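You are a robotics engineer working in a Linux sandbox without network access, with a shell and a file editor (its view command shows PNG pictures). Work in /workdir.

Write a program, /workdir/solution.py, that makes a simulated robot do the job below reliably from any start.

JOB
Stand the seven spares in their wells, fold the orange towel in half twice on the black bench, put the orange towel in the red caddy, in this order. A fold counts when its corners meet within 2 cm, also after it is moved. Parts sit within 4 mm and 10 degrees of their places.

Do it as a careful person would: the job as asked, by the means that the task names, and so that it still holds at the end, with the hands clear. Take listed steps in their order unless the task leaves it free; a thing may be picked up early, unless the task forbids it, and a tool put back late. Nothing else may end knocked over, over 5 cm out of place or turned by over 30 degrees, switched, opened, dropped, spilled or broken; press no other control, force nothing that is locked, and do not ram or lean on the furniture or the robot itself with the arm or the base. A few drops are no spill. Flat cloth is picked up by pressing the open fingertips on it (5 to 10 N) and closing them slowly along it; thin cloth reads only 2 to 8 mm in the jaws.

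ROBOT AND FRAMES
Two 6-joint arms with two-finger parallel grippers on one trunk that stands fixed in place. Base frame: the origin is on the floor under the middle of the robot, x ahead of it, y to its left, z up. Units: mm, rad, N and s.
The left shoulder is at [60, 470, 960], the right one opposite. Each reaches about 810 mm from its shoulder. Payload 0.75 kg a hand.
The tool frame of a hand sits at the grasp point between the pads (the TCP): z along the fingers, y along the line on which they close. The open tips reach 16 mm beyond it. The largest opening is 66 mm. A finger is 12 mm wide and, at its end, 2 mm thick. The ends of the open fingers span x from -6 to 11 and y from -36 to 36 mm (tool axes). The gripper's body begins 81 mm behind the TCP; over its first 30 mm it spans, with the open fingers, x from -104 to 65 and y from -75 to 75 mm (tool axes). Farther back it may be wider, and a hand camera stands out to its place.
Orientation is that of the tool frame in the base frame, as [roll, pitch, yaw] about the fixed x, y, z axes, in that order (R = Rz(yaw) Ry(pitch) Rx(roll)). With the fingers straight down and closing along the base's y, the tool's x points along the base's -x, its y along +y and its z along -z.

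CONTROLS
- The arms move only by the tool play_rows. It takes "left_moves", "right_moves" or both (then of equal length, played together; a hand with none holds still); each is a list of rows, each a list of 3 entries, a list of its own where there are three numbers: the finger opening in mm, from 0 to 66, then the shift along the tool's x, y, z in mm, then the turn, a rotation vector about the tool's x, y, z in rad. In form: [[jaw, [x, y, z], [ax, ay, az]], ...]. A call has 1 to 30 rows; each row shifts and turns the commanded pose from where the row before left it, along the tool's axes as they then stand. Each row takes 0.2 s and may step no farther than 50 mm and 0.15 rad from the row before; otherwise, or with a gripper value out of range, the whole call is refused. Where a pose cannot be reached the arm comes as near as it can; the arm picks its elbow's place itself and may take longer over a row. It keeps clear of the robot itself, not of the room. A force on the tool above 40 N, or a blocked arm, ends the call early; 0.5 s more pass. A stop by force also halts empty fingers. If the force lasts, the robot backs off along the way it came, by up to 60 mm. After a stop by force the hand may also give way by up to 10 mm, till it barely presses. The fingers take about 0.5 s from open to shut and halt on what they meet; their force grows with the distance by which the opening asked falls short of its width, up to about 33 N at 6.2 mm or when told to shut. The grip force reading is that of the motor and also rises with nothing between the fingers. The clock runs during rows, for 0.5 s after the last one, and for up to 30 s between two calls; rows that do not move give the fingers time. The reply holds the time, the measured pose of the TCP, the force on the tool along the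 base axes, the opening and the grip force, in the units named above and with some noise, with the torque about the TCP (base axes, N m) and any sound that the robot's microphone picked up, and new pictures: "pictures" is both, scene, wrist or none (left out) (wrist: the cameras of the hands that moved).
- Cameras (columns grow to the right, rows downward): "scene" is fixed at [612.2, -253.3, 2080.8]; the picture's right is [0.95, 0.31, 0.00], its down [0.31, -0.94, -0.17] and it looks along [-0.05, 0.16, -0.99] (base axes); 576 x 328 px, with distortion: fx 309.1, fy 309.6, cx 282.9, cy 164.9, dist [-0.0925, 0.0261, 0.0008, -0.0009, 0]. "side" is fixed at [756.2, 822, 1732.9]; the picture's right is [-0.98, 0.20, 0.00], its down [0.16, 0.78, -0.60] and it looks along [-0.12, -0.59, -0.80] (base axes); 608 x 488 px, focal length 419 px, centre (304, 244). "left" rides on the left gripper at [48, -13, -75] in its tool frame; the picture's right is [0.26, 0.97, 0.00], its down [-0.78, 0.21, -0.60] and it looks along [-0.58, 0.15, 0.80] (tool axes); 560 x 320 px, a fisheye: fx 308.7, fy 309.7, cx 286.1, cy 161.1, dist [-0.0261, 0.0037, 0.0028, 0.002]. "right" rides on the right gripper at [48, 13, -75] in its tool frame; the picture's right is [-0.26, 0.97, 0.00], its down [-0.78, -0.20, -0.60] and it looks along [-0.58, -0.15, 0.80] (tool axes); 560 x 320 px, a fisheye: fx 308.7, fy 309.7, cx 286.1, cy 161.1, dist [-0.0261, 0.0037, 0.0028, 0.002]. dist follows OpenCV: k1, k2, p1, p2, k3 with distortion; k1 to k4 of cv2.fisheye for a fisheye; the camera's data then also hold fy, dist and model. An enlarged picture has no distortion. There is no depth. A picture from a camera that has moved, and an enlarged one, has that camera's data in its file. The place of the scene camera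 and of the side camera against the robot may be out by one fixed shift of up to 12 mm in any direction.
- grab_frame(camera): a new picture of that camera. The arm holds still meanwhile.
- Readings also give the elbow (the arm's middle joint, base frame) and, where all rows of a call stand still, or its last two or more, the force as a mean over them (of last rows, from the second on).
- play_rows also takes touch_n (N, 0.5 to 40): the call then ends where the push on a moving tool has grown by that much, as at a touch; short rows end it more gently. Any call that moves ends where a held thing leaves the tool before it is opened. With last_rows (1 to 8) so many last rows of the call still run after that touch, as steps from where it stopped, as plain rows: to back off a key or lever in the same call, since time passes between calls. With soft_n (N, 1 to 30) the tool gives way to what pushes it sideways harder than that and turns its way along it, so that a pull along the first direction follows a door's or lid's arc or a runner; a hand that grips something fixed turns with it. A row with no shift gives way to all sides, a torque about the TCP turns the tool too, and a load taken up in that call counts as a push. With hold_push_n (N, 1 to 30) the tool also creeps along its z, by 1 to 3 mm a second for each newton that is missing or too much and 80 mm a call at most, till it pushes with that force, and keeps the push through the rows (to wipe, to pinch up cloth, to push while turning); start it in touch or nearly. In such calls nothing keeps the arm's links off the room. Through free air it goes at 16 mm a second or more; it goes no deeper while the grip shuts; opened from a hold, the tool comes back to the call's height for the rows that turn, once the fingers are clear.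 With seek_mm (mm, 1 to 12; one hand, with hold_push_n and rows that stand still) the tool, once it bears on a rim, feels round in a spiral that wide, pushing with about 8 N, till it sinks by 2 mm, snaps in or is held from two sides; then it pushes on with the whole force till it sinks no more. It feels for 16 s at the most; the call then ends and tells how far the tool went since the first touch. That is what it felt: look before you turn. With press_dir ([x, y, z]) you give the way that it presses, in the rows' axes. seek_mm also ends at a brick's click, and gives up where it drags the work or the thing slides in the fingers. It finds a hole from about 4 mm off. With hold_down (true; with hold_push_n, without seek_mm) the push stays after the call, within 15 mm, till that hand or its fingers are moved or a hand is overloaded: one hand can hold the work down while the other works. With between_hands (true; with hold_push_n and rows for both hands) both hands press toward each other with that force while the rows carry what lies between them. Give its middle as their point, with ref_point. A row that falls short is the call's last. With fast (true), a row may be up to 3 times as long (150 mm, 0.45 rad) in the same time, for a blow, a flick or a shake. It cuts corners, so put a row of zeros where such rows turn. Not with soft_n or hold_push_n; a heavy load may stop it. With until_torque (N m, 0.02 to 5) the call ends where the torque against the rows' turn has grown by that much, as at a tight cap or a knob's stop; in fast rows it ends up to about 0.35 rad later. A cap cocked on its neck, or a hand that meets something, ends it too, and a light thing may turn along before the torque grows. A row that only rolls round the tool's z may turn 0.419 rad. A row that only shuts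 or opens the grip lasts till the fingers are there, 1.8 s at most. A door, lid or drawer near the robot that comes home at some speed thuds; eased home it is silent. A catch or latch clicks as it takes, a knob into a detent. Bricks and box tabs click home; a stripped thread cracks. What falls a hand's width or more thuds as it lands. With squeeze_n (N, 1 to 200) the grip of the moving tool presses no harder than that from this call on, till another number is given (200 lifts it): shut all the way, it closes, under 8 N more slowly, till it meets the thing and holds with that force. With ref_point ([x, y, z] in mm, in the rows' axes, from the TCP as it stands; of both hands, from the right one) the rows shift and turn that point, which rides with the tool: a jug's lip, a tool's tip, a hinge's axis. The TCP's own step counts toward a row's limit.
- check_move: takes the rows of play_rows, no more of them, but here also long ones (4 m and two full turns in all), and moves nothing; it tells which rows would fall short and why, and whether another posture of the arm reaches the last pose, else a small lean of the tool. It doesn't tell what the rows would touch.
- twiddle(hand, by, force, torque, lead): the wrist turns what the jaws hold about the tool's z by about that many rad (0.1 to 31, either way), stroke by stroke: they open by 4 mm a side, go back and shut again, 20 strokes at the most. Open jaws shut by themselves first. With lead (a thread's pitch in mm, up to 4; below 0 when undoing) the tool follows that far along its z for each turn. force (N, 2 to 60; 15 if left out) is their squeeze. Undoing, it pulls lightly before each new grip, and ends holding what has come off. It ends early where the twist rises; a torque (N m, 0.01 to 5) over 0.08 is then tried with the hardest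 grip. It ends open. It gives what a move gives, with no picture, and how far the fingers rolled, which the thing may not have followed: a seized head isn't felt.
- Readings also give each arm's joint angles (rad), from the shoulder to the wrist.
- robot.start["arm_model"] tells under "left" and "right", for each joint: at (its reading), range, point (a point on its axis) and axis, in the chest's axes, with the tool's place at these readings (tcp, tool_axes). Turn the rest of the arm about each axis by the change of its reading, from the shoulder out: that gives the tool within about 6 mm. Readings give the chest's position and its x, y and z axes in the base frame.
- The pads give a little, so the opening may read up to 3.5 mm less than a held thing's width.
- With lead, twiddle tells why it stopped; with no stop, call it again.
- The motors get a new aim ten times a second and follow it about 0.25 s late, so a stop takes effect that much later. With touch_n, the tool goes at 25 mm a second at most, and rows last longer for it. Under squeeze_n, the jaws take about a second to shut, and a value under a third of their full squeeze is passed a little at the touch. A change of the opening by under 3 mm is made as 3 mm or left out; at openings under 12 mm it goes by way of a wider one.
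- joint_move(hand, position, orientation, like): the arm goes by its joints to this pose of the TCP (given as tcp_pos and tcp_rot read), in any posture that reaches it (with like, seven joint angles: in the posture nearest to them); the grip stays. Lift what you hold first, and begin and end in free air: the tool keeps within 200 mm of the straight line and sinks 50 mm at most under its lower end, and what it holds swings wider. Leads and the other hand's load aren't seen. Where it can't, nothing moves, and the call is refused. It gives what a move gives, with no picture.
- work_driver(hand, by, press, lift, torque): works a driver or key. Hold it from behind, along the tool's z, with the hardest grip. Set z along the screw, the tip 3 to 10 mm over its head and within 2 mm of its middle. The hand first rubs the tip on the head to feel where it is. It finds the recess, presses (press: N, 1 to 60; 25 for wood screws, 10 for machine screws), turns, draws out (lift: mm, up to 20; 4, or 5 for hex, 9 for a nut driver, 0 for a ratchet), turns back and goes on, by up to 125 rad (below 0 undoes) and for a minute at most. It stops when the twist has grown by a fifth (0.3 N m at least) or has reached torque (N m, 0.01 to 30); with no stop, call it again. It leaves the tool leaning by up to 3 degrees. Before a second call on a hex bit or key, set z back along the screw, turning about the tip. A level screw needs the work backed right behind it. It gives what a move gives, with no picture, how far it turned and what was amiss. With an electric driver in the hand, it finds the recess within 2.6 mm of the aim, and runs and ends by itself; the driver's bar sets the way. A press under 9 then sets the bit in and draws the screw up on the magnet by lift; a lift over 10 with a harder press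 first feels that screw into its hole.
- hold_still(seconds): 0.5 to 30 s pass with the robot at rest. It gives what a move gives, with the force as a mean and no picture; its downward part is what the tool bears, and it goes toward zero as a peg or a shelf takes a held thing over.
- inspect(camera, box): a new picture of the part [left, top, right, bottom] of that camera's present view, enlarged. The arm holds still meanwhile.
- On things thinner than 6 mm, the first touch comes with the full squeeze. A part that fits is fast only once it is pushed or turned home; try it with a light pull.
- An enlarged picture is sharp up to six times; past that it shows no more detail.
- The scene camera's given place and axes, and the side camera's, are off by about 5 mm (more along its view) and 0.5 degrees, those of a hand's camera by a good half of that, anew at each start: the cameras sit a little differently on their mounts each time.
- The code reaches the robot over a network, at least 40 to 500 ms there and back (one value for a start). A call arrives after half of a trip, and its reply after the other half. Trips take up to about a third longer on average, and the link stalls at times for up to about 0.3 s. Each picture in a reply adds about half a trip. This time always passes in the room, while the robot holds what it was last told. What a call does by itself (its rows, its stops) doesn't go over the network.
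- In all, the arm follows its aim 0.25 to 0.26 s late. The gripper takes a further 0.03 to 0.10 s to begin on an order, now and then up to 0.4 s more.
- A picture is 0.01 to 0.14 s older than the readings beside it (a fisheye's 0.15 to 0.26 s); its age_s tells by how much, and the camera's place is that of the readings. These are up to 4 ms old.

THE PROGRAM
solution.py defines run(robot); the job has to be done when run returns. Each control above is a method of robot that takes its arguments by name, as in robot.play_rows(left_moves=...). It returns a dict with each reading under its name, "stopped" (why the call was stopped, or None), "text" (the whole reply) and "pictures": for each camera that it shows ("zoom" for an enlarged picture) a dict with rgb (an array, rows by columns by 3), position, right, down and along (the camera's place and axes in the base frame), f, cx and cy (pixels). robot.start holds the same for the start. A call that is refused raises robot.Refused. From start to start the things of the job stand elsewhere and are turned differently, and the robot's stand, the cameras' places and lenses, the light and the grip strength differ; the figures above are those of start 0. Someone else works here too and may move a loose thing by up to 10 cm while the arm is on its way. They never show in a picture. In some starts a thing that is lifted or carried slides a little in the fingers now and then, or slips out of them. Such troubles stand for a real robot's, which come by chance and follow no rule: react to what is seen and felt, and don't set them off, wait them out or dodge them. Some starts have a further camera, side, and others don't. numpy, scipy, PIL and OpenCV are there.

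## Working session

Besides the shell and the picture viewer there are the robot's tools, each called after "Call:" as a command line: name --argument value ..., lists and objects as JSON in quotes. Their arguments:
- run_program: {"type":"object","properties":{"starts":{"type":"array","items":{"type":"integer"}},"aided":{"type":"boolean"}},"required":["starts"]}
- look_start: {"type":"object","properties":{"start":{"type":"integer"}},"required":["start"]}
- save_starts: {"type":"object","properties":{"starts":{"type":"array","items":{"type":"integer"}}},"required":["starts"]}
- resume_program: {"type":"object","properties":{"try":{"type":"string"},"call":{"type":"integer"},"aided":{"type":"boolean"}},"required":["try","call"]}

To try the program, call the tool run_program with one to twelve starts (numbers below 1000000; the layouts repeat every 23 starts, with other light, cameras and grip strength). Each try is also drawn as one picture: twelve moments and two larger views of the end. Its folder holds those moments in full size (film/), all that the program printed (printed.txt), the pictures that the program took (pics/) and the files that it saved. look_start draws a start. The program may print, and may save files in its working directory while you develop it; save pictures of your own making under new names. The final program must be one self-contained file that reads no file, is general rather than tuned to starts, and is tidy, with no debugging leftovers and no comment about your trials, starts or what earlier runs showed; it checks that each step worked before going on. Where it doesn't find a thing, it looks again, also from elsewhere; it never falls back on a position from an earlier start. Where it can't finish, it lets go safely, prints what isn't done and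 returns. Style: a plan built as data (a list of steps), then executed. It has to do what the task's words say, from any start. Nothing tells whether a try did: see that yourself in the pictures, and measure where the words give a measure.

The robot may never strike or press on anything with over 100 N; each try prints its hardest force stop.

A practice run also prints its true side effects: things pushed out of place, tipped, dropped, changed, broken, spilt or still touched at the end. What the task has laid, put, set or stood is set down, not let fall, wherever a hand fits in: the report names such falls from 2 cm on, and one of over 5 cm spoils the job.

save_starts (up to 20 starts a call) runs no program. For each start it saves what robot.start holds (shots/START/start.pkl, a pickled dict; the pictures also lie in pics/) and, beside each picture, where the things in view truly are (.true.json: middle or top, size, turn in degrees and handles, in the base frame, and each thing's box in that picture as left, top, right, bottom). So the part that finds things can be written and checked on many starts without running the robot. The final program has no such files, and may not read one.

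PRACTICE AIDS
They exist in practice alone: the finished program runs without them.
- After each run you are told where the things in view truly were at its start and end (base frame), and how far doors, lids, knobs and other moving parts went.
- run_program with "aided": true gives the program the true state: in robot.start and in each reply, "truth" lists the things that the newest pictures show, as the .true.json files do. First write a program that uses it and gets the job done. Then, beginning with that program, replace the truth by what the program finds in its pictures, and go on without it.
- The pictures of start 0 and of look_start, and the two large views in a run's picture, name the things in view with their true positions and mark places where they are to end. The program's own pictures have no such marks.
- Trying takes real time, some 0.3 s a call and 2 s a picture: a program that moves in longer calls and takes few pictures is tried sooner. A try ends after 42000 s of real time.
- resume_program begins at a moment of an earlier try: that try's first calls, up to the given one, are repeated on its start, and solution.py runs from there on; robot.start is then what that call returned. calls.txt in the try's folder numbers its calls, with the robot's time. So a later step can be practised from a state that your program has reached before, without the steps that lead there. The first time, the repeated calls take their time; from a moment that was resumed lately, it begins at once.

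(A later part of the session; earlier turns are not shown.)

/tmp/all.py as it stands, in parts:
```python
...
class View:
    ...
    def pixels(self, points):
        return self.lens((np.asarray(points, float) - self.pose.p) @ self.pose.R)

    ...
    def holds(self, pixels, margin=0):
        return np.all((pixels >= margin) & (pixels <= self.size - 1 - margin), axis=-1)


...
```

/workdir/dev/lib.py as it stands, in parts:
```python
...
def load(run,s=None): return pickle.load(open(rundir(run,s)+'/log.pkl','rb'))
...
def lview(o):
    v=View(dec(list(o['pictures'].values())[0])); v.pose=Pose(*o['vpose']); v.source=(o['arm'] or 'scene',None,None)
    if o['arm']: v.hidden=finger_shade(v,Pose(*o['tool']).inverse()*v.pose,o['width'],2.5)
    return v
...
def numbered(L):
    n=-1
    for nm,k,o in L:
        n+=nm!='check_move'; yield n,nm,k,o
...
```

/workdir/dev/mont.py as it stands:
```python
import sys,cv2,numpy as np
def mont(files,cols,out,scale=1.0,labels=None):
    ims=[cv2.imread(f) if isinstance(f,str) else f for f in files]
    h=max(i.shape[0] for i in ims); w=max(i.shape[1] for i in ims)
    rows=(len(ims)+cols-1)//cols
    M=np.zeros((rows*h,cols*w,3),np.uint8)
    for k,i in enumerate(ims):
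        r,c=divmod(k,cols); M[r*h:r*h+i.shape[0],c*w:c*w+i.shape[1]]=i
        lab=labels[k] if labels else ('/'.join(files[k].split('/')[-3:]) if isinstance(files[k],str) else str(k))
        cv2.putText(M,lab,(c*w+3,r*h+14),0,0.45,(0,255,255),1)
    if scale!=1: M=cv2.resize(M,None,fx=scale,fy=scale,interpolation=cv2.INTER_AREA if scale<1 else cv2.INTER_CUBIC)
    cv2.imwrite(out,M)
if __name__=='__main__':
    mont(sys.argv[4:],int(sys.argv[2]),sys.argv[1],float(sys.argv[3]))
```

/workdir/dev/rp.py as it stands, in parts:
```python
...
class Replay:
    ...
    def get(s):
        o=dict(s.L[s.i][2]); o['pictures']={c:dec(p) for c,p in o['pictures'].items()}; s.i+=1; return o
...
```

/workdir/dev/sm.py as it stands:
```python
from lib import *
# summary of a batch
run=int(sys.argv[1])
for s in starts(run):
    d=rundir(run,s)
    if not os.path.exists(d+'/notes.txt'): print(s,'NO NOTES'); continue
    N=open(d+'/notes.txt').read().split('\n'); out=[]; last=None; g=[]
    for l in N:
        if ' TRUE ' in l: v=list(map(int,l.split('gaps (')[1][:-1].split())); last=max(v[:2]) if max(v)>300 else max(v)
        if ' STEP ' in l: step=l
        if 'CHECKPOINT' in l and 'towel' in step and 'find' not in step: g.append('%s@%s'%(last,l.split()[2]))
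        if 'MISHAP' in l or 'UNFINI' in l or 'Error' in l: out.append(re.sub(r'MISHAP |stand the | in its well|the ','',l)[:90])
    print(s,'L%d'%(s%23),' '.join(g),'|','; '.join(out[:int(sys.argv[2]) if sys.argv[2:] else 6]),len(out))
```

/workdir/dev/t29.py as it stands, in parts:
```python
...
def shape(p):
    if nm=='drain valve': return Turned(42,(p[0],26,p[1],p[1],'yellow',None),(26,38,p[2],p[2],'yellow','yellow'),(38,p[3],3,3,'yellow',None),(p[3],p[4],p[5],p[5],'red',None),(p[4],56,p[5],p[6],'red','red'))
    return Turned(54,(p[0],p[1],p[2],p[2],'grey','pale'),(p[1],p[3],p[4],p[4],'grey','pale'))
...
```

Call:
run_program --starts '[5,47,127,131,138,140,141,146,147,149]' --aided true

```text
start 5: the program ran to its end; ended at 1191 s after 654 calls; force stops 0; side effects: none; picture: runs/064_start5/film.png
truly, at the start (base frame, mm): grease pot middle [325.0, 302.0, 762.0], turned -62.0 degrees; small descaler bottle middle [519.0, 427.0, 780.0], turned -102.0 degrees; yellow thermostat carton middle [279.0, 387.0, 773.0], turned 71.0 degrees; drain valve middle [569.0, 349.0, 766.0], turned -110.0 degrees; anode rod middle [440.0, 438.0, 786.0], turned -76.0 degrees; sealant stick middle [526.0, 491.0, 774.0], turned 84.0 degrees; blue lamp carton middle [648.0, 123.0, 765.0], turned -68.0 degrees; orange towel middle [436.0, 16.0, 742.0], its own corners [[312.0, -186.0, 741.0], [564.0, -180.0, 743.0], [554.0, 217.0, 741.0], [310.0, 213.0, 741.0]], 97% lying open; black bench top [534.0, -29.0, 738.0], turned -94.0 degrees; red caddy top [372.0, -415.0, 742.0], turned -94.0 degrees; red caddy middle [375.0, -379.0, 753.0], turned -94.0 degrees
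truly, at the end (base frame, mm): grease pot middle [520.0, -278.0, 766.0], turned -142.0 degrees; small descaler bottle middle [468.0, -274.0, 784.0], turned 118.0 degrees; yellow thermostat carton middle [421.0, -270.0, 777.0], turned -94.0 degrees; drain valve middle [374.0, -268.0, 770.0], turned 142.0 degrees; anode rod middle [329.0, -265.0, 790.0], turned -170.0 degrees; sealant stick middle [286.0, -261.0, 778.0], turned -25.0 degrees; blue lamp carton middle [241.0, -259.0, 769.0], turned 177.0 degrees; orange towel middle [361.0, -407.0, 755.0], its own corners [[270.0, -344.0, 750.0], [271.0, -344.0, 745.0], [275.0, -349.0, 762.0], [267.0, -362.0, 757.0]], 27% lying open; black bench top [534.0, -29.0, 738.0], turned -94.0 degrees; red caddy top [372.0, -415.0, 742.0], turned -94.0 degrees; red caddy middle [375.0, -379.0, 753.0], turned -94.0 degrees

start 47: the program ran to its end; ended at 1338 s after 719 calls; force stops 0; side effects: none; picture: runs/064_start47/film.png
truly, at the start (base frame, mm): grease pot middle [609.0, 338.0, 765.0], turned 177.0 degrees; small descaler bottle middle [305.0, 315.0, 783.0], turned -118.0 degrees; yellow thermostat carton middle [424.0, 338.0, 776.0], turned -13.0 degrees; drain valve middle [415.0, 518.0, 769.0], turned 112.0 degrees; anode rod middle [431.0, 416.0, 790.0], turned -47.0 degrees; sealant stick middle [582.0, 497.0, 777.0], turned -133.0 degrees; blue lamp carton middle [466.0, 516.0, 769.0], turned 95.0 degrees; orange towel middle [422.0, 80.0, 746.0], its own corners [[326.0, -136.0, 744.0], [576.0, -97.0, 746.0], [514.0, 296.0, 744.0], [272.0, 259.0, 744.0]], 97% lying open; black bench top [631.0, 43.0, 741.0], turned -85.0 degrees; red caddy top [531.0, -363.0, 745.0], turned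 -85.0 degrees; red caddy middle [528.0, -327.0, 756.0], turned -85.0 degrees
truly, at the end (base frame, mm): grease pot middle [657.0, -204.0, 769.0], turned 106.0 degrees; small descaler bottle middle [604.0, -209.0, 787.0], turned -171.0 degrees; yellow thermostat carton middle [557.0, -213.0, 780.0], turned -85.0 degrees; drain valve middle [510.0, -216.0, 773.0], turned -5.0 degrees; anode rod middle [465.0, -221.0, 794.0], turned -106.0 degrees; sealant stick middle [422.0, -223.0, 781.0], turned 143.0 degrees; blue lamp carton middle [378.0, -228.0, 773.0], turned 6.0 degrees; orange towel middle [524.0, -362.0, 757.0], its own corners [[426.0, -316.0, 753.0], [427.0, -318.0, 748.0], [430.0, -313.0, 765.0], [415.0, -320.0, 761.0]], 26% lying open; black bench top [631.0, 43.0, 741.0], turned -85.0 degrees; red caddy top [531.0, -363.0, 745.0], turned -85.0 degrees
While trying to stand the thermostat carton in its well: the thermostat carton isn't where it was seen
While trying to stand the thermostat carton in its well: the thermostat carton isn't where it was seen
While trying to stand the thermostat carton in its well: the thermostat carton isn't where it was seen
While trying to stand the drain valve in its well: the left hand lost its hold

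start 127: the program ran to its end; ended at 1064 s after 652 calls; force stops 0; side effects: none; picture: runs/064_start127/film.png
truly, at the start (base frame, mm): grease pot middle [695.0, 418.0, 761.0], turned -14.0 degrees; small descaler bottle middle [304.0, 258.0, 779.0], turned -155.0 degrees; yellow thermostat carton middle [543.0, 450.0, 772.0], turned -68.0 degrees; drain valve middle [341.0, 362.0, 765.0], turned 165.0 degrees; anode rod middle [501.0, 248.0, 785.0], turned -63.0 degrees; sealant stick middle [453.0, 283.0, 773.0], turned -33.0 degrees; blue lamp carton middle [443.0, 368.0, 764.0], turned -78.0 degrees; orange towel middle [395.0, -3.0, 741.0], its own corners [[258.0, -196.0, 740.0], [511.0, -207.0, 742.0], [526.0, 191.0, 740.0], [282.0, 201.0, 740.0]], 97% lying open; black bench top [569.0, -67.0, 737.0], turned -96.0 degrees; red caddy top [391.0, -446.0, 741.0], turned -96.0 degrees; red caddy middle [395.0, -410.0, 752.0], turned -96.0 degrees
truly, at the end (base frame, mm): grease pot middle [546.0, -314.0, 765.0], turned -111.0 degrees; small descaler bottle middle [492.0, -310.0, 783.0], turned 153.0 degrees; yellow thermostat carton middle [445.0, -305.0, 776.0], turned 84.0 degrees; drain valve middle [399.0, -299.0, 769.0], turned 83.0 degrees; anode rod middle [353.0, -295.0, 789.0], turned -130.0 degrees; sealant stick middle [312.0, -290.0, 777.0], turned -101.0 degrees; blue lamp carton middle [267.0, -283.0, 768.0], turned 174.0 degrees; orange towel middle [385.0, -442.0, 754.0], its own corners [[300.0, -385.0, 749.0], [297.0, -388.0, 744.0], [304.0, -387.0, 764.0], [292.0, -386.0, 763.0]], 25% lying open; black bench top [569.0, -67.0, 737.0], turned -96.0 degrees; red caddy top [391.0, -446.0, 741.0],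 turned -96.0 degrees; red caddy middle [395.0, -410.0, 752.0], turned -96.0 degrees

start 131: the program ran to its end; ended at 957 s after 570 calls; force stops 0; side effects: none; picture: runs/064_start131/film.png
truly, at the start (base frame, mm): grease pot middle [525.0, 412.0, 763.0], turned 21.0 degrees; small descaler bottle middle [476.0, 337.0, 781.0], turned 155.0 degrees; yellow thermostat carton middle [586.0, 277.0, 774.0], turned 13.0 degrees; drain valve middle [336.0, 286.0, 767.0], turned -19.0 degrees; anode rod middle [385.0, 355.0, 788.0], turned -59.0 degrees; sealant stick middle [492.0, 263.0, 775.0], turned -97.0 degrees; blue lamp carton middle [386.0, 251.0, 767.0], turned -53.0 degrees; orange towel middle [482.0, -49.0, 744.0], its own corners [[363.0, -254.0, 742.0], [616.0, -241.0, 745.0], [596.0, 156.0, 742.0], [352.0, 145.0, 742.0]], 97% lying open; black bench top [612.0, -85.0, 739.0], turned -94.0 degrees; red caddy top [450.0, -470.0, 743.0], turned -94.0 degrees
truly, at the end (base frame, mm): grease pot middle [599.0, -332.0, 767.0], turned -43.0 degrees; small descaler bottle middle [544.0, -331.0, 785.0], turned 166.0 degrees; yellow thermostat carton middle [497.0, -327.0, 778.0], turned -94.0 degrees; drain valve middle [452.0, -323.0, 771.0], turned -126.0 degrees; anode rod middle [405.0, -321.0, 792.0], turned -138.0 degrees; sealant stick middle [364.0, -318.0, 779.0], turned -113.0 degrees; blue lamp carton middle [319.0, -314.0, 771.0], turned 178.0 degrees; orange towel middle [448.0, -467.0, 755.0], its own corners [[353.0, -406.0, 752.0], [352.0, -407.0, 746.0], [358.0, -411.0, 764.0], [349.0, -409.0, 759.0]], 27% lying open; black bench top [612.0, -85.0, 739.0], turned -94.0 degrees; red caddy top [450.0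, -470.0, 743.0], turned -94.0 degrees

start 138: the program ran to its end; ended at 879 s after 668 calls; force stops 0; side effects: none; picture: runs/064_start138/film.png
truly, at the start (base frame, mm): grease pot middle [616.0, 390.0, 757.0], turned 169.0 degrees; small descaler bottle middle [665.0, 169.0, 775.0], turned -12.0 degrees; yellow thermostat carton middle [484.0, 342.0, 768.0], turned 51.0 degrees; drain valve middle [375.0, 391.0, 761.0], turned 23.0 degrees; anode rod middle [540.0, 325.0, 782.0], turned -77.0 degrees; sealant stick middle [389.0, 493.0, 769.0], turned 89.0 degrees; blue lamp carton middle [492.0, 274.0, 761.0], turned 52.0 degrees; orange towel middle [505.0, 7.0, 738.0], its own corners [[385.0, -198.0, 736.0], [638.0, -187.0, 738.0], [619.0, 211.0, 736.0], [375.0, 200.0, 736.0]], 97% lying open; black bench top [664.0, -25.0, 733.0], turned -92.0 degrees; red caddy top [513.0, -415.0, 737.0], turned -92.0 degrees; red caddy middle [515.0, -379.0, 748.0], turned -92.0 degrees
truly, at the end (base frame, mm): grease pot middle [659.0, -273.0, 761.0], turned 93.0 degrees; small descaler bottle middle [605.0, -272.0, 779.0], turned -90.0 degrees; yellow thermostat carton middle [558.0, -269.0, 772.0], turned -92.0 degrees; drain valve middle [511.0, -267.0, 765.0], turned -77.0 degrees; anode rod middle [467.0, -266.0, 786.0], turned -153.0 degrees; sealant stick middle [423.0, -265.0, 773.0], turned -6.0 degrees; blue lamp carton middle [492.0, 274.0, 761.0], turned 52.0 degrees; orange towel middle [505.0, 7.0, 738.0], its own corners [[385.0, -198.0, 736.0], [638.0, -187.0, 738.0], [619.0, 211.0, 736.0], [375.0, 200.0, 736.0]], 97% lying open; black bench top [664.0, -25.0, 733.0], turned -92.0 degrees; red caddy top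 [513.0, -415.0, 737.0], turned -92.0 degrees
While trying to stand the sealant stick in its well: the caddy isn't where it was seen
While trying to stand the lamp carton in its well: the lamp carton isn't where it was seen
While trying to stand the lamp carton in its well: the fingers missed the lamp carton
While trying to stand the lamp carton in its well: the lamp carton lies otherwise than it seemed
While trying to stand the lamp carton in its well: the lamp carton isn't where it was seen
While trying to stand the lamp carton in its well: the fingers missed the lamp carton
While trying to stand the lamp carton in its well: the lamp carton isn't where it was seen
UNFINISHED stand the lamp carton in its well it went wrong 6 times

start 140: the program ran to its end; ended at 1108 s after 662 calls; force stops 0; side effects: none; picture: runs/064_start140/film.png
truly, at the start (base frame, mm): grease pot middle [649.0, 457.0, 772.0], turned 80.0 degrees; small descaler bottle middle [382.0, 475.0, 790.0], turned -34.0 degrees; yellow thermostat carton middle [567.0, 262.0, 783.0], turned 150.0 degrees; drain valve middle [553.0, 511.0, 776.0], turned 113.0 degrees; anode rod middle [487.0, 321.0, 796.0], turned -52.0 degrees; sealant stick middle [404.0, 341.0, 784.0], turned 81.0 degrees; blue lamp carton middle [269.0, 275.0, 775.0], turned -91.0 degrees; orange towel middle [452.0, 12.0, 752.0], its own corners [[325.0, -189.0, 751.0], [578.0, -186.0, 753.0], [573.0, 212.0, 751.0], [329.0, 210.0, 751.0]], 98% lying open; black bench top [579.0, -23.0, 748.0], turned -91.0 degrees; red caddy top [434.0, -415.0, 752.0], turned -91.0 degrees; red caddy middle [435.0, -379.0, 763.0], turned -91.0 degrees
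truly, at the end (base frame, mm): grease pot middle [577.0, -271.0, 776.0], turned -11.0 degrees; small descaler bottle middle [524.0, -270.0, 794.0], turned -109.0 degrees; yellow thermostat carton middle [476.0, -268.0, 787.0], turned 88.0 degrees; drain valve middle [430.0, -267.0, 780.0], turned 7.0 degrees; anode rod middle [385.0, -266.0, 800.0], turned -115.0 degrees; sealant stick middle [341.0, -266.0, 788.0], turned 4.0 degrees; blue lamp carton middle [298.0, -264.0, 779.0], turned -91.0 degrees; orange towel middle [435.0, -418.0, 763.0], its own corners [[339.0, -361.0, 760.0], [341.0, -363.0, 755.0], [342.0, -360.0, 772.0], [336.0, -356.0, 767.0]], 27% lying open; black bench top [579.0, -23.0, 748.0], turned -91.0 degrees; red caddy top [434.0, -415.0, 752.0], turned -91.0 degrees; red caddy middle [435.0, -379.0, 763.0], turned -91.0 degrees
While trying to stand the thermostat carton in its well: the right hand lost its hold

start 141: the program ran to its end; ended at 944 s after 587 calls; force stops 0; side effects: none; picture: runs/064_start141/film.png
truly, at the start (base frame, mm): grease pot middle [379.0, 482.0, 760.0], turned -90.0 degrees; small descaler bottle middle [553.0, 282.0, 778.0], turned -37.0 degrees; yellow thermostat carton middle [680.0, 249.0, 771.0], turned -58.0 degrees; drain valve middle [676.0, 334.0, 764.0], turned 17.0 degrees; anode rod middle [475.0, 347.0, 784.0], turned -121.0 degrees; sealant stick middle [421.0, 428.0, 772.0], turned -96.0 degrees; blue lamp carton middle [394.0, 297.0, 763.0], turned 23.0 degrees; orange towel middle [459.0, 49.0, 741.0], its own corners [[358.0, -165.0, 739.0], [608.0, -132.0, 741.0], [555.0, 262.0, 739.0], [313.0, 231.0, 739.0]], 97% lying open; black bench top [593.0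, -2.0, 736.0], turned -92.0 degrees; red caddy top [445.0, -393.0, 740.0], turned -92.0 degrees; red caddy middle [446.0, -357.0, 751.0], turned -92.0 degrees
truly, at the end (base frame, mm): grease pot middle [589.0, -250.0, 764.0], turned 164.0 degrees; small descaler bottle middle [535.0, -250.0, 782.0], turned -117.0 degrees; yellow thermostat carton middle [488.0, -247.0, 775.0], turned -92.0 degrees; drain valve middle [441.0, -247.0, 768.0], turned -92.0 degrees; anode rod middle [396.0, -245.0, 788.0], turned 178.0 degrees; sealant stick middle [354.0, -244.0, 776.0], turned 155.0 degrees; blue lamp carton middle [309.0, -243.0, 767.0], turned -1.0 degrees; orange towel middle [441.0, -388.0, 752.0], its own corners [[345.0, -334.0, 748.0], [343.0, -336.0, 743.0], [348.0, -344.0, 762.0], [332.0, -340.0, 756.0]], 27% lying open; black bench top [593.0, -2.0, 736.0], turned -92.0 degrees; red caddy top [445.0, -393.0, 740.0], turned -92.0 degrees
While trying to put the towel in the caddy: the towel doesn't lie folded in the caddy
UNFINISHED put the towel in the caddy the towel isn't folded

start 146: the program ran to its end; ended at 1010 s after 659 calls; force stops 0; side effects: none; picture: runs/064_start146/film.png
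truly, at the start (base frame, mm): grease pot middle [456.0, 415.0, 767.0], turned 16.0 degrees; small descaler bottle middle [613.0, 549.0, 785.0], turned -63.0 degrees; yellow thermostat carton middle [549.0, 533.0, 778.0], turned -169.0 degrees; drain valve middle [350.0, 371.0, 771.0], turned -157.0 degrees; anode rod middle [294.0, 417.0, 791.0], turned -49.0 degrees; sealant stick middle [642.0, 442.0, 779.0], turned -66.0 degrees; blue lamp carton middle [357.0, 454.0, 770.0], turned -64.0 degrees; orange towel middle [477.0, 72.0, 747.0], its own corners [[362.0, -135.0, 746.0], [614.0, -118.0, 748.0], [587.0, 279.0, 746.0], [343.0, 263.0, 746.0]], 97% lying open; black bench top [620.0, 61.0, 743.0], turned -84.0 degrees; red caddy top [527.0, -347.0, 747.0], turned -84.0 degrees; red caddy middle [523.0, -311.0, 758.0], turned -84.0 degrees
truly, at the end (base frame, mm): grease pot middle [649.0, -186.0, 771.0], turned -36.0 degrees; small descaler bottle middle [597.0, -192.0, 789.0], turned -162.0 degrees; yellow thermostat carton middle [550.0, -197.0, 782.0], turned 96.0 degrees; drain valve middle [503.0, -201.0, 775.0], turned 35.0 degrees; anode rod middle [458.0, -206.0, 795.0], turned -63.0 degrees; sealant stick middle [415.0, -210.0, 783.0], turned -149.0 degrees; blue lamp carton middle [372.0, -215.0, 774.0], turned -173.0 degrees; orange towel middle [525.0, -338.0, 759.0], its own corners [[422.0, -312.0, 755.0], [418.0, -312.0, 750.0], [427.0, -304.0, 767.0], [414.0, -311.0, 762.0]], 27% lying open; black bench top [620.0, 61.0, 743.0], turned -84.0 degrees; red caddy top [527.0, -347.0, 747.0], turned -84.0 degrees

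start 147: the program ran to its end; ended at 1106 s after 651 calls; force stops 0; side effects: none; picture: runs/064_start147/film.png
truly, at the start (base frame, mm): grease pot middle [574.0, 405.0, 764.0], turned 139.0 degrees; small descaler bottle middle [339.0, 331.0, 782.0], turned -164.0 degrees; yellow thermostat carton middle [498.0, 363.0, 775.0], turned 14.0 degrees; drain valve middle [471.0, 285.0, 769.0], turned 32.0 degrees; anode rod middle [372.0, 419.0, 789.0], turned -96.0 degrees; sealant stick middle [398.0, 491.0, 776.0], turned -119.0 degrees; blue lamp carton middle [565.0, 492.0, 768.0], turned 84.0 degrees; orange towel middle [492.0, 20.0, 745.0], its own corners [[380.0, -189.0, 743.0], [631.0, -168.0, 746.0], [598.0, 228.0, 743.0], [355.0, 209.0, 743.0]], 98% lying open; black bench top [613.0, -6.0, 740.0], turned -88.0 degrees; red caddy top [491.0, -406.0, 744.0], turned -88.0 degrees; red caddy middle [490.0, -370.0, 755.0], turned -88.0 degrees
truly, at the end (base frame, mm): grease pot middle [626.0, -254.0, 768.0], turned 51.0 degrees; small descaler bottle middle [572.0, -256.0, 786.0], turned 123.0 degrees; yellow thermostat carton middle [525.0, -258.0, 779.0], turned -88.0 degrees; drain valve middle [478.0, -259.0, 772.0], turned 0.0 degrees; anode rod middle [433.0, -261.0, 793.0], turned -170.0 degrees; sealant stick middle [390.0, -262.0, 780.0], turned 152.0 degrees; blue lamp carton middle [345.0, -263.0, 772.0], turned 2.0 degrees; orange towel middle [482.0, -403.0, 756.0], its own corners [[385.0, -352.0, 753.0], [386.0, -346.0, 747.0], [389.0, -352.0, 765.0], [380.0, -352.0, 760.0]], 27% lying open; black bench top [613.0, -6.0, 740.0], turned -88.0 degrees; red caddy top [491.0, -406.0, 744.0], turned -88.0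 degrees
While trying to stand the drain valve in its well: the drain valve lies otherwise than it seemed

start 149: the program ran to its end; ended at 960 s after 601 calls; force stops 0; side effects: none; picture: runs/064_start149/film.png
truly, at the start (base frame, mm): grease pot middle [566.0, 523.0, 769.0], turned 147.0 degrees; small descaler bottle middle [474.0, 415.0, 787.0], turned -117.0 degrees; yellow thermostat carton middle [655.0, 282.0, 780.0], turned -20.0 degrees; drain valve middle [536.0, 438.0, 773.0], turned -95.0 degrees; anode rod middle [433.0, 334.0, 793.0], turned -82.0 degrees; sealant stick middle [549.0, 342.0, 781.0], turned 52.0 degrees; blue lamp carton middle [484.0, 287.0, 772.0], turned 25.0 degrees; orange towel middle [526.0, 26.0, 749.0], its own corners [[421.0, -187.0, 748.0], [672.0, -158.0, 750.0], [625.0, 237.0, 748.0], [383.0, 210.0, 748.0]], 97% lying open; black bench top [651.0, 5.0, 745.0], turned -88.0 degrees; red caddy top [527.0, -395.0, 749.0], turned -88.0 degrees; red caddy middle [526.0, -359.0, 760.0], turned -88.0 degrees
truly, at the end (base frame, mm): grease pot middle [663.0, -243.0, 773.0], turned 58.0 degrees; small descaler bottle middle [609.0, -245.0, 791.0], turned 154.0 degrees; yellow thermostat carton middle [561.0, -247.0, 784.0], turned -87.0 degrees; drain valve middle [515.0, -247.0, 777.0], turned 179.0 degrees; anode rod middle [470.0, -248.0, 797.0], turned -157.0 degrees; sealant stick middle [427.0, -250.0, 785.0], turned -21.0 degrees; blue lamp carton middle [382.0, -251.0, 776.0], turned 2.0 degrees; orange towel middle [521.0, -388.0, 760.0], its own corners [[422.0, -344.0, 757.0], [422.0, -343.0, 751.0], [427.0, -344.0, 770.0], [412.0, -348.0, 765.0]], 27% lying open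; black bench top [651.0, 5.0, 745.0], turned -88.0 degrees; red caddy top [527.0, -395.0, 749.0], turned -88.0 degrees
```

```bash
cd /workdir; (cd dev; python3 sm.py 64 2 | cut -c1-200); grep -n "lamp carton" src/35*.py; python3 -c "
import json
for t in json.load(open('shots/0/pics/000_scene.true.json')) if 0 else []: print(t)
"; ls shots/0/pics | head -4; sed -n '/STEP stand the lamp/,$p' runs/064_start138/notes.txt | tr -s ' ' | cut -c1-130 | head -50
```

```text
5 L5 6@579 16@601 15@612 18@635 18@637 |  0
47 L1 8@615 17@637 11@657 17@680 17@700 | [181] thermostat carton thermostat carton isn't where it was seen; [200] thermostat carton thermostat carton isn't where it was seen 4
127 L12 10@547 19@569 16@589 18@613 12@633 |  0
131 L16 4@501 8@523 8@525 9@549 9@551 |  0
138 L0  | [478] sealant stick caddy isn't where it was seen; [532] lamp carton lamp carton isn't where it was seen 8
140 L2 3@594 9@616 9@618 9@641 9@643 | [245] thermostat carton right hand lost its hold 1
141 L3 18@526 18@548 17@559 | [582] put towel in caddy towel doesn't lie folded in caddy; [587] UNFINISHED towel isn't folded 2
146 L8 4@573 16@595 14@606 16@629 15@640 |  0
147 L9 8@573 12@595 7@606 9@630 9@632 | [269] drain valve drain valve lies otherwise than it seemed 1
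149 L11 5@514 18@536 14@547 15@571 16@582 |  0
145:    "lamp carton": Carton(42, (22, 22), 55, "blue"),
000_left.json
000_left.png
000_left.true.json
000_right.json
[525] STEP stand the lamp carton in its well
[529] towel [ 379.9 -203.3 637.3 -195.7 619.2 208.6 379.6 200.3] 404.08 [257.5 239.7] 0.00
[530] stock lamp carton 0.34
[530] HOP lamp carton left 1.74 [603.9 167.5 738.8][0.2 0.1 1.9] [427.7 -16.5 738.8][ 0. 0. -50.5] [ 0. 0. 42.][180. 20. 180.]
[532] sight lamp carton None
[532] MISHAP stand the lamp carton in its well the lamp carton isn't where it was seen
[538] towel [ 379.7 -203.5 637.3 -196. 619.1 208.4 379.7 200. ] 404.06 [257.6 239.6] 0.00
[554] found lamp carton (0.21 [394.6 160.3 738.8][ 0.1 -0.1 2.1])
[554] HOP lamp carton left 1.64 [394.6 160.3 738.8][ 0.1 0.1 -87.9] [427.7 -16.5 738.8][ 0. 0. -50.5] [ 0. 0. 42.][180. 20. 180.]
[556] sight lamp carton (0.24 1.00 [-2.4 -4.2 0.5 -0.2 1.1 0.8])
[559] at [ 0.5 0.1 -0.2 0.2 -0. 0. ]
[560] shut 0.00 9.50 [-1.2 0.8 -2.5 0.3 0.2 -0.3]
[560] MISHAP stand the lamp carton in its well the fingers missed the lamp carton
[567] towel [ 379.9 -203.3 637.3 -195.8 619.2 208.7 379.7 200.2] 404.12 [257.6 239.6] 0.00
[583] found lamp carton (0.22 [347.9 595.5 745.7][100.4 89.6 97.8])
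[583] HOP lamp carton left 5.79 [347.9 595.5 745.7][100.4 89.6 97.8] [427.7 -16.5 738.8][ 0. 0. -27.6] [-6.1 0. 47.1][180. 50. 180
[585] sight lamp carton (0.25 1.00 [ 2.7 1.4 -0.1 0.2 0. 0.8])
[588] sight lamp carton (0.21 0.90 [ 32.8 4. -11. -2.7 -89.5 -2.1])
[588] MISHAP stand the lamp carton in its well the lamp carton lies otherwise than it seemed
[595] towel [ 379.9 -203.3 637.3 -195.7 619.2 208.7 379.7 200.3] 404.08 [257.6 239.6] 0.00
[596] stock lamp carton None
[612] found lamp carton (0.22 [402.8 592.8 745.7][-90.4 89.6 86.7])
[612] HOP lamp carton left 3.54 [402.8 592.8 745.7][ 90.4 -89.6 -93.3] [485.3 301.4 745.8][-21.6 -90. 0. ] [ 8. 0. 33.][ 0. -90. 0
[614] sight lamp carton None
[614] MISHAP stand the lamp carton in its well the lamp carton isn't where it was seen
[620] towel [ 379.8 -203.3 637.3 -195.7 619.2 208.7 379.7 200.3] 404.09 [257.6 239.7] 0.00
[636] found lamp carton (0.21 [423.7 161.3 738.8][0.1 0. 2. ])
[636] HOP lamp carton left 1.63 [423.7 161.3 738.8][0.1 0. 2. ] [427.7 -16.5 738.8][ 0. 0. -50.5] [ 0. 0. 42.][180. 20. 180.]
[638] sight lamp carton (0.21 1.00 [ 0.2 -0.4 0. 0.2 0. 0. ])
[642] at [-0.9 -0.9 -1.1 -0. 0.2 -0.2]
[643] shut 0.00 11.20 [-0.8 0.6 -2. 0.1 0.3 0.4]
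[643] MISHAP stand the lamp carton in its well the fingers missed the lamp carton
[650] towel [ 379.8 -203.5 637.2 -196. 619.1 208.5 379.7 200. ] 404.08 [257.5 239.5] 0.00
[666] found lamp carton (0.17 [562.7 166. 749.9][135.9 89.9 137.8])
[666] HOP lamp carton left 9.35 [562.7 166. 749.9][135.9 89.9 137.8] [438.2 294.4 745.8][-38.4 90. 0. ] [-11.3 0. 28.9][ 0. 70. 0.
[668] sight lamp carton None
[668] MISHAP stand the lamp carton in its well the lamp carton isn't where it was seen
[668] UNFINISHED it went wrong 6 times
```

```bash
cd /workdir && cat src/82_stock.py; sed -n 1,136p src/37_spotting.py
```

```text
# ---------------------------------------------------------------- taking stock

ARM_REACH = 830.0
FALLEN = ["lying", "upside down"]


def seat_of(caddy, name):
    return caddy * Pose(at_height(well_mouth(name), CADDY_FLOOR))


def on_surfaces(work, points):
    """The points dropped onto what lies under them: the bench, the towel, the caddy's floor or its rack."""
    points, local = np.array(points, float), work.caddy.inverse()(points)[..., :2]
    in_well = np.any([np.linalg.norm(local - well_mouth(name)[:2], axis=-1) < 6 for name in WELLS], axis=0)
    in_caddy = np.where((local[..., 1] > RACK_EDGE) & ~in_well, RACK_TOP, CADDY_FLOOR)
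    points[..., 2] = work.bench + np.where(np.all(np.abs(local) < CADDY_HALF, axis=-1), in_caddy,
                                           CLOTH * (work.towel.depth(points) > 0))
    return points


def places_near(work, centre, radius, step=3.5):
    grid = Plan(Pose(centre), (radius, radius), step).points.reshape(-1, 3)
    return on_surfaces(work, grid[np.linalg.norm(grid - centre, axis=1) <= radius])


def places_in_reach(work, step):
    places = places_near(work, work.top.middle, length(BENCH_SIZE) / 2 + 60, step)
    nearest = np.min([arm.radius(places) for arm in work.arms], axis=0)
    return places[(work.top.depth(places) > -30) & (nearest < ARM_REACH)]


def look_over(work, points):
    """An overhead picture of these points and of what stands on them, with the arms out of the way."""
    work.rig.park(*work.rig.arms)
    points = np.atleast_2d(points)
    return work.rig.overview(np.concatenate([points + [x, y, z] for x, y in 30 * CORNER_SIGNS for z in (0, 90)]))


def without_caddy(work, view):
    """The picture with the caddy's edges hidden, so that they aren't taken for those of a spare."""
    view, caddy = copy.copy(view), work.caddy
    view.hidden = np.array(getattr(view, "hidden", np.zeros(view.rgb.shape[:2], np.uint8)))
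    points, tangents = caddy_edges(caddy.inverse()(view.pose.p))
    starts, ends = (np.round(view.pixels(caddy(points + step * tangents))).astype(int) for step in (-3, 3))
    widths = np.ceil(2.5 * view.focal[0] / np.linalg.norm(caddy(points) - view.pose.p, axis=1)).astype(int)
    for start, end, width in zip(*(column[view.holds(starts, -30)].tolist() for column in (starts, ends, widths))):
        cv2.line(view.hidden, start, end, 1, width)
    return view


def refit_spare(view, shape, pose, slack):
    """Fits a spare near a pose, letting it lean a little."""
    return fit_spare(view, shape, pose, carried(pose.p - shape.middle(pose)) @ loose(slack, slack, 1.5, 0.02, 0.06))


def search_spare(work, view, name, places):
    """Fits of a spare as it is expected and, unless that is plain, on these places; weighed by how likely they are."""
    shape, view, fits = SPARES[name], without_caddy(work, view), []
    if name in work.spares:
        fits.append(refit_spare(view, shape, work.spares[name], 4.0))
        fits[0].likeness *= 1.1
    for stances, odds in ((["standing"], 1.0), (FALLEN, 0.8 if name in work.handled else 0.6)):
        if not likeliest(vacant(work, name, fits), 0.55 * odds):
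            for fit in spot_spare(view, shape, places, stances, 4 + len(places) // 10000):
                misses = sum(other == name and length(shape.middle(fit.pose) - place) < 20 for other, place in work.misses)
                fit.likeness *= odds * 0.7 ** misses
                fits.append(fit)
    return fits


def vacant(work, name, fits):
    """Those fits of a spare that don't lie where another one is."""
    taken = [SPARES[other].middle(pose) for other, pose in work.spares.items() if other != name]
    return [fit for fit in fits if all(length((SPARES[name].middle(fit.pose) - place)[:2]) > 15 for place in taken)]


def recognise(work, view, name, places, least=LIKELY):
    """Notes where a picture shows a spare, and returns its fit or None."""
    best = likeliest(vacant(work, name, search_spare(work, view, name, places)), least)
    if best:
        work.spares[name] = nearest_twin(SPARES[name], best.pose, work.spares.get(name, best.pose))
    return best


def give_up_place(work, name, why):
    """Stops believing that a spare is where it was seen."""
    work.misses.append((name, SPARES[name].middle(work.spares.pop(name))))
    raise Mishap(why)


def likeliest(fits, least):
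    return max((fit for fit in fits if fit.likeness >= least), key=lambda fit: fit.likeness, default=None)


def take_stock(work):
    """Looks from overhead where the caddy and the towel are, and the spares that aren't in their wells yet."""
    check_caddy(work)
    find_towel(work)
    work.spares.update({name: seat_of(work.caddy, name) for name in work.seated})
    expected = {name: SPARES[name].middle(pose) for name, pose in work.spares.items() if name not in work.seated}
    if expected:
        view = look_over(work, on_surfaces(work, list(expected.values())))
        for name, place in expected.items():
            fit = recognise(work, view, name, places_near(work, place, 15))
            note("stock", name, fit and fit.likeness) if not fit or fit.likeness < 0.35 else None
            if not fit:
                del work.spares[name]
    missing = [name for name in SPARES if name not in work.spares]
    if missing:
        view, places = look_over(work, places_in_reach(work, 40.0)), places_in_reach(work, 4.0)
        fits = {name: search_spare(work, view, name, places) for name in missing}
        for name in sorted(missing, key=lambda name: -max([fit.likeness for fit in fits[name]], default=0)):
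            best = likeliest(vacant(work, name, fits[name]), 0.8 * LIKELY)
            note("found", name, best and (best.likeness, best.pose))
            if best:
                work.spares[name] = best.pose


def search_from_hands(work, name):
    """Looks for a spare with the hands' cameras, from several places over the bench."""
    places = places_in_reach(work, 4.0)
    for arm in work.arms:
        work.rig.park(*[other for other in work.rig.arms if other is not arm])
        middle = heading(work.top.middle - arm.link.shoulder)
        for swing, radius in itertools.product(np.arange(-1.2, 1.3, 0.4), (380, 640)):
            target = at_height(arm.link.shoulder + radius * level(middle + swing), work.bench)
            pose = aimed(arm, target + 340 * UP - 130 * arm.outward(target), target)
            if work.top.depth(target) > -60 and arm.ease(pose) > 0 and in_free_air(work, arm, pose):
                work.rig.swing(arm, pose, rest=2)
                near = places[np.linalg.norm(places - target, axis=1) < 220]
                best = recognise(work, work.rig.look(arm), name, near, 1.4 * LIKELY)
                note("sweep", name, target, best and (best.likeness, best.pose))
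                if best:
                    return
    work.misses.clear()
    raise Mishap(f"the {name} was not found")


# ---------------------------------------------------------------- spotting the spares in pictures

HUES = {"blue": (218, 35), "green": (150, 45), "red": (0, 26), "yellow": (48, 24)}  # middle and reach, degrees
TOWEL_LIGHT = np.array([1.0, 0.55, 0.25], np.float32)  # the tint of what the towel throws onto upright faces
DIRECTIONS = 8
OVERHEAD_RANGE = 1400.0
LIKELY = 0.2  # likeness from which a spare counts as recognised


def ramp(x, low, high):
    return np.clip((x - low) / (high - low), 0, 1)


@per_view
def balanced(view):
    """The picture scaled, channel by channel, so that the bench's grey is 1."""
    rgb = cv2.GaussianBlur(view.rgb, (0, 0), 0.8).astype(np.float32)
    some = rgb[::5, ::5].reshape(-1, 3)
    some = np.vstack([some[(some.min(axis=1) > 35) & (some.max(axis=1) < 235)], [100, 100, 100]])
    casts, cast = np.log(some / some.mean(axis=1, keepdims=True)), np.zeros(3)
    for within in (0.25, 0.12):
        distance = np.linalg.norm(casts - cast, axis=1)
        greys = distance <= max(within, distance.min())
        cast = np.median(casts[greys & (some[:, 2] >= np.percentile(some[greys, 2], 75))], axis=0)
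    return rgb / (np.exp(cast) * np.median(some[greys])).astype(np.float32)


@per_view
def rarity(view):
    """For each pixel of an overview, how far its colour is too rare to be that of the towel or the caddy."""
    bins = tuple(np.moveaxis(cv2.GaussianBlur(view.rgb, (0, 0), 1.5) // 8, -1, 0))
    counts = np.bincount(np.ravel_multi_index(bins, (32,) * 3).ravel(), minlength=32 ** 3).reshape((32,) * 3)
    area = 27 * ndimage.uniform_filter(counts.astype(float), 3) * (OVERHEAD_RANGE / view.focal[0]) ** 2
    return 1 - 0.7 * ramp(area, 2500, 5000).astype(np.float32)[bins]


def colour_agreement(rgb, colours, rare):
    """How well balanced pixels agree with these of the COLOURS; glare and deep shade half agree with all."""
    hue, saturation, value = np.moveaxis(cv2.cvtColor(rgb, cv2.COLOR_RGB2HSV), -1, 0)
    saturation = saturation * value / (value + 0.12)
    grey, bright = ramp(saturation, 0.45, 0.2), ramp(value, 1.1, 1.6)
    middle, reach = np.array([HUES.get(colour, (0, 1)) for colour in COLOURS])[colours].T
    agrees = ramp(np.abs(wrap(hue - middle, 360)), reach, reach / 2) * ramp(saturation, 0.06, 0.2)
    washed_out = ramp(saturation, 0.25, 0.12) * (0.6 * bright + 0.25 * ramp(value, 0.5, 0.3))
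    agrees = np.select([colours == COLOURS.index("grey"), colours == COLOURS.index("pale")],
                       [grey, grey * (0.5 + 0.5 * bright)], np.maximum(agrees, washed_out))
    return agrees * rare


@per_view
def edge_maps(view, slack):
    """For each direction, how strong an edge runs that way within slack pixels of each pixel, from 0 to 255."""
    squares = sum((cv2.Sobel(tone, -1, 0, 1) - 1j * cv2.Sobel(tone, -1, 1, 0)) ** 2 for tone in cv2.split(tones(view)))
    power, double = step_power(np.sqrt(np.abs(squares)) / 4, tones(view)[..., 0]), np.angle(squares)
    disc = cv2.getStructuringElement(cv2.MORPH_ELLIPSE, (2 * slack + 1, 2 * slack + 1))
    maps = (power * ramp(np.cos(double - 2 * math.pi * i / DIRECTIONS), 0.55, 0.9) for i in range(DIRECTIONS))
    return np.array([cv2.dilate(cv2.convertScaleAbs(strength, alpha=255), disc) for strength in maps])


def colour_match(view, shape, pose, shifts=np.zeros((1, 3))):
    """How well the picture shows each of a spare's colours in its place, for each shift of its pose."""
    points, normals, colours, shares = shape.patches(pose.inverse()(view.pose.p))
    pixels, upright = view.pixels(pose(points) + shifts[:, None]), normals @ pose.R[2] < 0.6
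    rgb, seen, rare = sample(balanced(view), pixels), in_sight(view, pixels), 1.0
    if view.source[0] == "scene":
        rare = np.where(rgb[..., 0] > np.maximum(1.55 * rgb[..., 2], 0.9), sample(rarity(view), pixels), 1)
    agrees = colour_agreement(rgb, colours, rare)
    for tint in (0.5, 1.0):
        agrees = np.maximum(agrees, 0.7 * upright * colour_agreement(rgb / TOWEL_LIGHT ** tint, colours, rare))
    kinds = 2 * colours + upright
    parts = (kinds[:, None] == np.unique(kinds)) * shares[:, None]
    areas = seen @ parts + 1e-9
    weights = np.sqrt(areas)
    return np.exp(np.sum(weights * np.log(0.05 + (agrees * seen) @ parts / areas), axis=1) / weights.sum(axis=1))


def edge_match(view, maps, shape, pose, shifts):
    """How well the picture shows a spare's edges, for each shift of its pose."""
    points, tangents = (column[::2] for column in shape.edges(pose.inverse()(view.pose.p)))
    along = view.pixels(pose(points + tangents)) - view.pixels(pose(points))
    layers = np.round(np.arctan2(along[:, 1], along[:, 0]) * DIRECTIONS / math.pi).astype(int) % DIRECTIONS
    pixels = view.pixels(pose(points) + shifts[:, None])
    at, seen = np.clip(np.round(pixels), 0, view.size - 1).astype(int), in_sight(view, pixels)
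    strengths = maps[layers, at[..., 1], at[..., 0]] / 255
    return np.sum(strengths * seen, axis=1) / np.maximum(seen.sum(axis=1), 0.7 * len(points))


def hide_behind(view, shape, pose):
    """Marks what a spare hides of a picture."""
    outline = cv2.convexHull(np.round(view.pixels(pose(shape.creases[0]))).astype(np.int32))
    cv2.polylines(cv2.fillConvexPoly(view.hidden, outline, 1), [outline], True, 1, 5)


def fit_spare(view, shape, anchor, freedom, colour_weight=0.5):
    """The best fit of a spare near where it is expected, with its likeness by edges and colours."""
    scale = view.focal[0] / length(shape.middle(anchor) - view.pose.p)
    finest = max(2.5, 1.6 * scale)
    reaches = [reach for reach in (24, 14, 8, 5) if 1.6 * finest < reach < 2 * scale * length(freedom[:2])]
    fit = Fit(view, shape.edges, anchor, freedom, reaches + [1.6 * finest, finest])
    colour = float(colour_match(view, shape, fit.pose)[0]) ** colour_weight
    fit.likeness = fit.score * colour * min(fit.share / 0.6, 1) / shape.clearness
    return fit


def spot_spare(view, shape, places, stances, count=4):
    """The best fits of a spare that rests in one of these stances on any of these places, best first."""
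    found, pixels = [], view.pixels(places + 25 * UP)
    places, pixels = places[view.holds(pixels)], pixels[view.holds(pixels)]
    if len(places) == 0:
        return []
    far = float(np.median(np.linalg.norm(places - view.pose.p, axis=1)))
    slack = int(np.clip(round(1.6 * view.focal[0] / far), 1, 5))
    maps = edge_maps(view, slack)
    busy = cv2.blur(np.sort(maps[:, ::3, ::3], axis=0)[-1] ** 2, (9 * slack, 9 * slack))
    places = places[busy[(pixels[:, 1] / 3).astype(int), (pixels[:, 0] / 3).astype(int)] > 0.06]
    cells = np.floor(places[:, :2] / min(far / 6, 100)) @ [1, 1000]
    for cell in np.unique(cells):
        middle = places[cells == cell].mean(axis=0)
        shifts = places[cells == cell] - middle
        for rest in shape.rests(stances):
            pose = rest.shifted(middle)
            scores = edge_match(view, maps, shape, pose, shifts)
            best = np.argsort(-scores)[:12]
            if scores[best[0]] > 0.3:
                scores = scores[best] * colour_match(view, shape, pose, shifts[best])
                found.append((scores.max(), pose.shifted(shifts[best[np.argmax(scores)]])))
    fits = []
    for _, pose in sorted(found, key=lambda f: -f[0]):
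        if sum(length(shape.middle(pose) - shape.middle(fit.pose)) < 20 for fit in fits) < 2:
            freedom = carried(pose.p - shape.middle(pose)) @ loose(2.5, 2.5, 1.5, 0.02, 0.1)
            fits.append(fit_spare(view, shape, pose, freedom, 1.0))
            if len(fits) == 2 * count:
                break
    return sorted(fits, key=lambda fit: -fit.likeness)
```

```bash
cd /workdir && grep -E "found|stock|well 0.[01]|MISHAP" runs/064_start138/notes.txt | tr -s ' ' | cut -c1-90 | head -22; cat dev/lib.py | grep -E "^def " ; cat dev/rp.py | head -30; cd dev; cat > t61.py <<'E'
from lib import *
run,s,a,b=sys.argv[1:5]; P=np.array(list(map(float,sys.argv[5].split(','))))
L=load(run,s); ims=[];lab=[]
for n,nm,k,o in numbered(L):
    if int(a)<=n<=int(b) and o['pictures'] and nm!='start':
        v=lview(o); px=v.pixels(P)
        if v.holds(px,3) and (k.get('camera')!='scene' or v.focal[0]>1200):
            im=v.rgb[...,::-1].copy(); cv2.circle(im,tuple(px.astype(int).tolist()),45,(0,255,0),1); f=min(520/im.shape[1],400/im.shape[0]); ims.append(cv2.resize(im,None,fx=f,fy=f,interpolation=cv2.INTER_AREA)); lab.append(f"{n} {k.get('camera')}")
print(len(ims)); m=int(sys.argv[6]) if sys.argv[6:] else 6
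i=np.unique(np.linspace(0,len(ims)-1,m).astype(int)); mont([ims[j] for j in i],3,'/workdir/view/a.png',labels=[lab[j] for j in i])
E
python3 t61.py 64 138 0 560 492,274,761
```

```text
[53] found anode rod (0.61 [541.9 322. 734.9][-0.1 -0.2 -0.1])
[53] found sealant stick (0.56 [391.7 490.2 734.6][ 0. -0.1 0. ])
[53] found descaler bottle (0.54 [665.2 164.2 734.8][-0.6 -0.1 -0. ])
[53] found thermostat carton (0.44 [485.4 339.2 734.6][ -0.3 0.1 140.8])
[53] found drain valve (0.37 [377.1 388.9 734.8][-0. -0.2 -0. ])
[53] found grease pot (0.29 [618.3 384.9 734.6][-0.5 -0.1 0. ])
[53] found lamp carton (0.27 [520.9 339.5 734.8][-0.1 -0.7 5.1])
[83] stock lamp carton 0.24
[117] stock lamp carton None
[133] found lamp carton (0.27 [520.9 339.4 734.8][-0.1 -0.7 5.2])
[161] stock lamp carton None
[177] found lamp carton (0.26 [520.9 339.4 734.8][-0.1 -0.8 4.8])
[211] stock lamp carton None
[227] found lamp carton (0.27 [520.9 339.5 734.8][-0.1 -0.8 5.3])
[256] stock lamp carton None
[272] found lamp carton (0.22 [603.9 167.4 738.8][0.2 0. 1.8])
[307] stock lamp carton 0.33
[336] stock lamp carton 0.30
[372] stock lamp carton 0.33
[400] stock lamp carton 0.29
[436] stock lamp carton 0.33
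[463] stock lamp carton 0.34
def dec(p):
def rundir(run,s=None): return glob.glob(f'/workdir/runs/{int(run):03d}_'+('*' if s is None else f'start{s}'))[0]
def load(run,s=None): return pickle.load(open(rundir(run,s)+'/log.pkl','rb'))
def wr(n,rgb): cv2.imwrite('/workdir/view/'+n,np.ascontiguousarray(rgb[...,::-1]) if rgb.ndim==3 else rgb)
def rpose(d,h): return Pose(d[h+'_tcp_pos'],Rotation.from_euler('xyz',d[h+'_tcp_rot']).as_matrix())
def truths(L):
def tcaddy(T):
def draw(v,P,col=(0,255,0),im=None,sc=1):
def note(*a): print(*a)
def tspare(T,n):
def lview(o):
def shot(s):
def otruth(o): return {t['name']+('T' if 'top' in t else ''):t for t in o.get('truth',[])}
def gauge(L):
def starts(run): return sorted(int(d.split('start')[-1]) for d in glob.glob(f'/workdir/runs/{int(run):03d}_*'))
def numbered(L):
def crop(v,P,size=160,im=None,pad=50):
def mosaics(L):
def disc(c,r,step):
def stance_of(t): return 'standing' if t['tilt']<20 else 'lying' if 70<t['tilt']<110 else 'upside down' if t['tilt']>160 else None
"""replay a logged run offline: rp.py RUN START UPTO  (uses src)"""
from lib import *
import resource,time
class Done(Exception): pass
class Replay:
    class Refused(Exception): pass
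    def __init__(s,L,upto=10**9):
        s.L=[x for x in L if x[0]!='check_move' and not(x[0]=='inspect' and x[1].get('camera')=='side')]; s.i=0; s.start=s.get(); s.upto=upto
    def get(s):
        o=dict(s.L[s.i][2]); o['pictures']={c:dec(p) for c,p in o['pictures'].items()}; s.i+=1; return o
    def __getattr__(s,n):
        def g(**k):
            if s.i>=min(len(s.L),s.upto): raise Done()
            assert s.L[s.i][0]==n,(s.i,n,s.L[s.i][0]); return s.get()
        return g
import lib
lib.tag=lambda **k:None
lib.peek=lib.show=lambda *a,**k:None
if __name__=='__main__':
    print('base',rss())
    r=Replay(load(sys.argv[1],sys.argv[2])[:int(sys.argv[3])+20],int(sys.argv[3])); print('log',rss())
    w=Workplace(r)
    lib.note=lambda *a: print(r.i,rss(),'%.1f'%time.process_time(),str(a)[:90])
    try:
        for st in PLAN: carry_out(w,st)
    except Done: print('done',rss())
48
```

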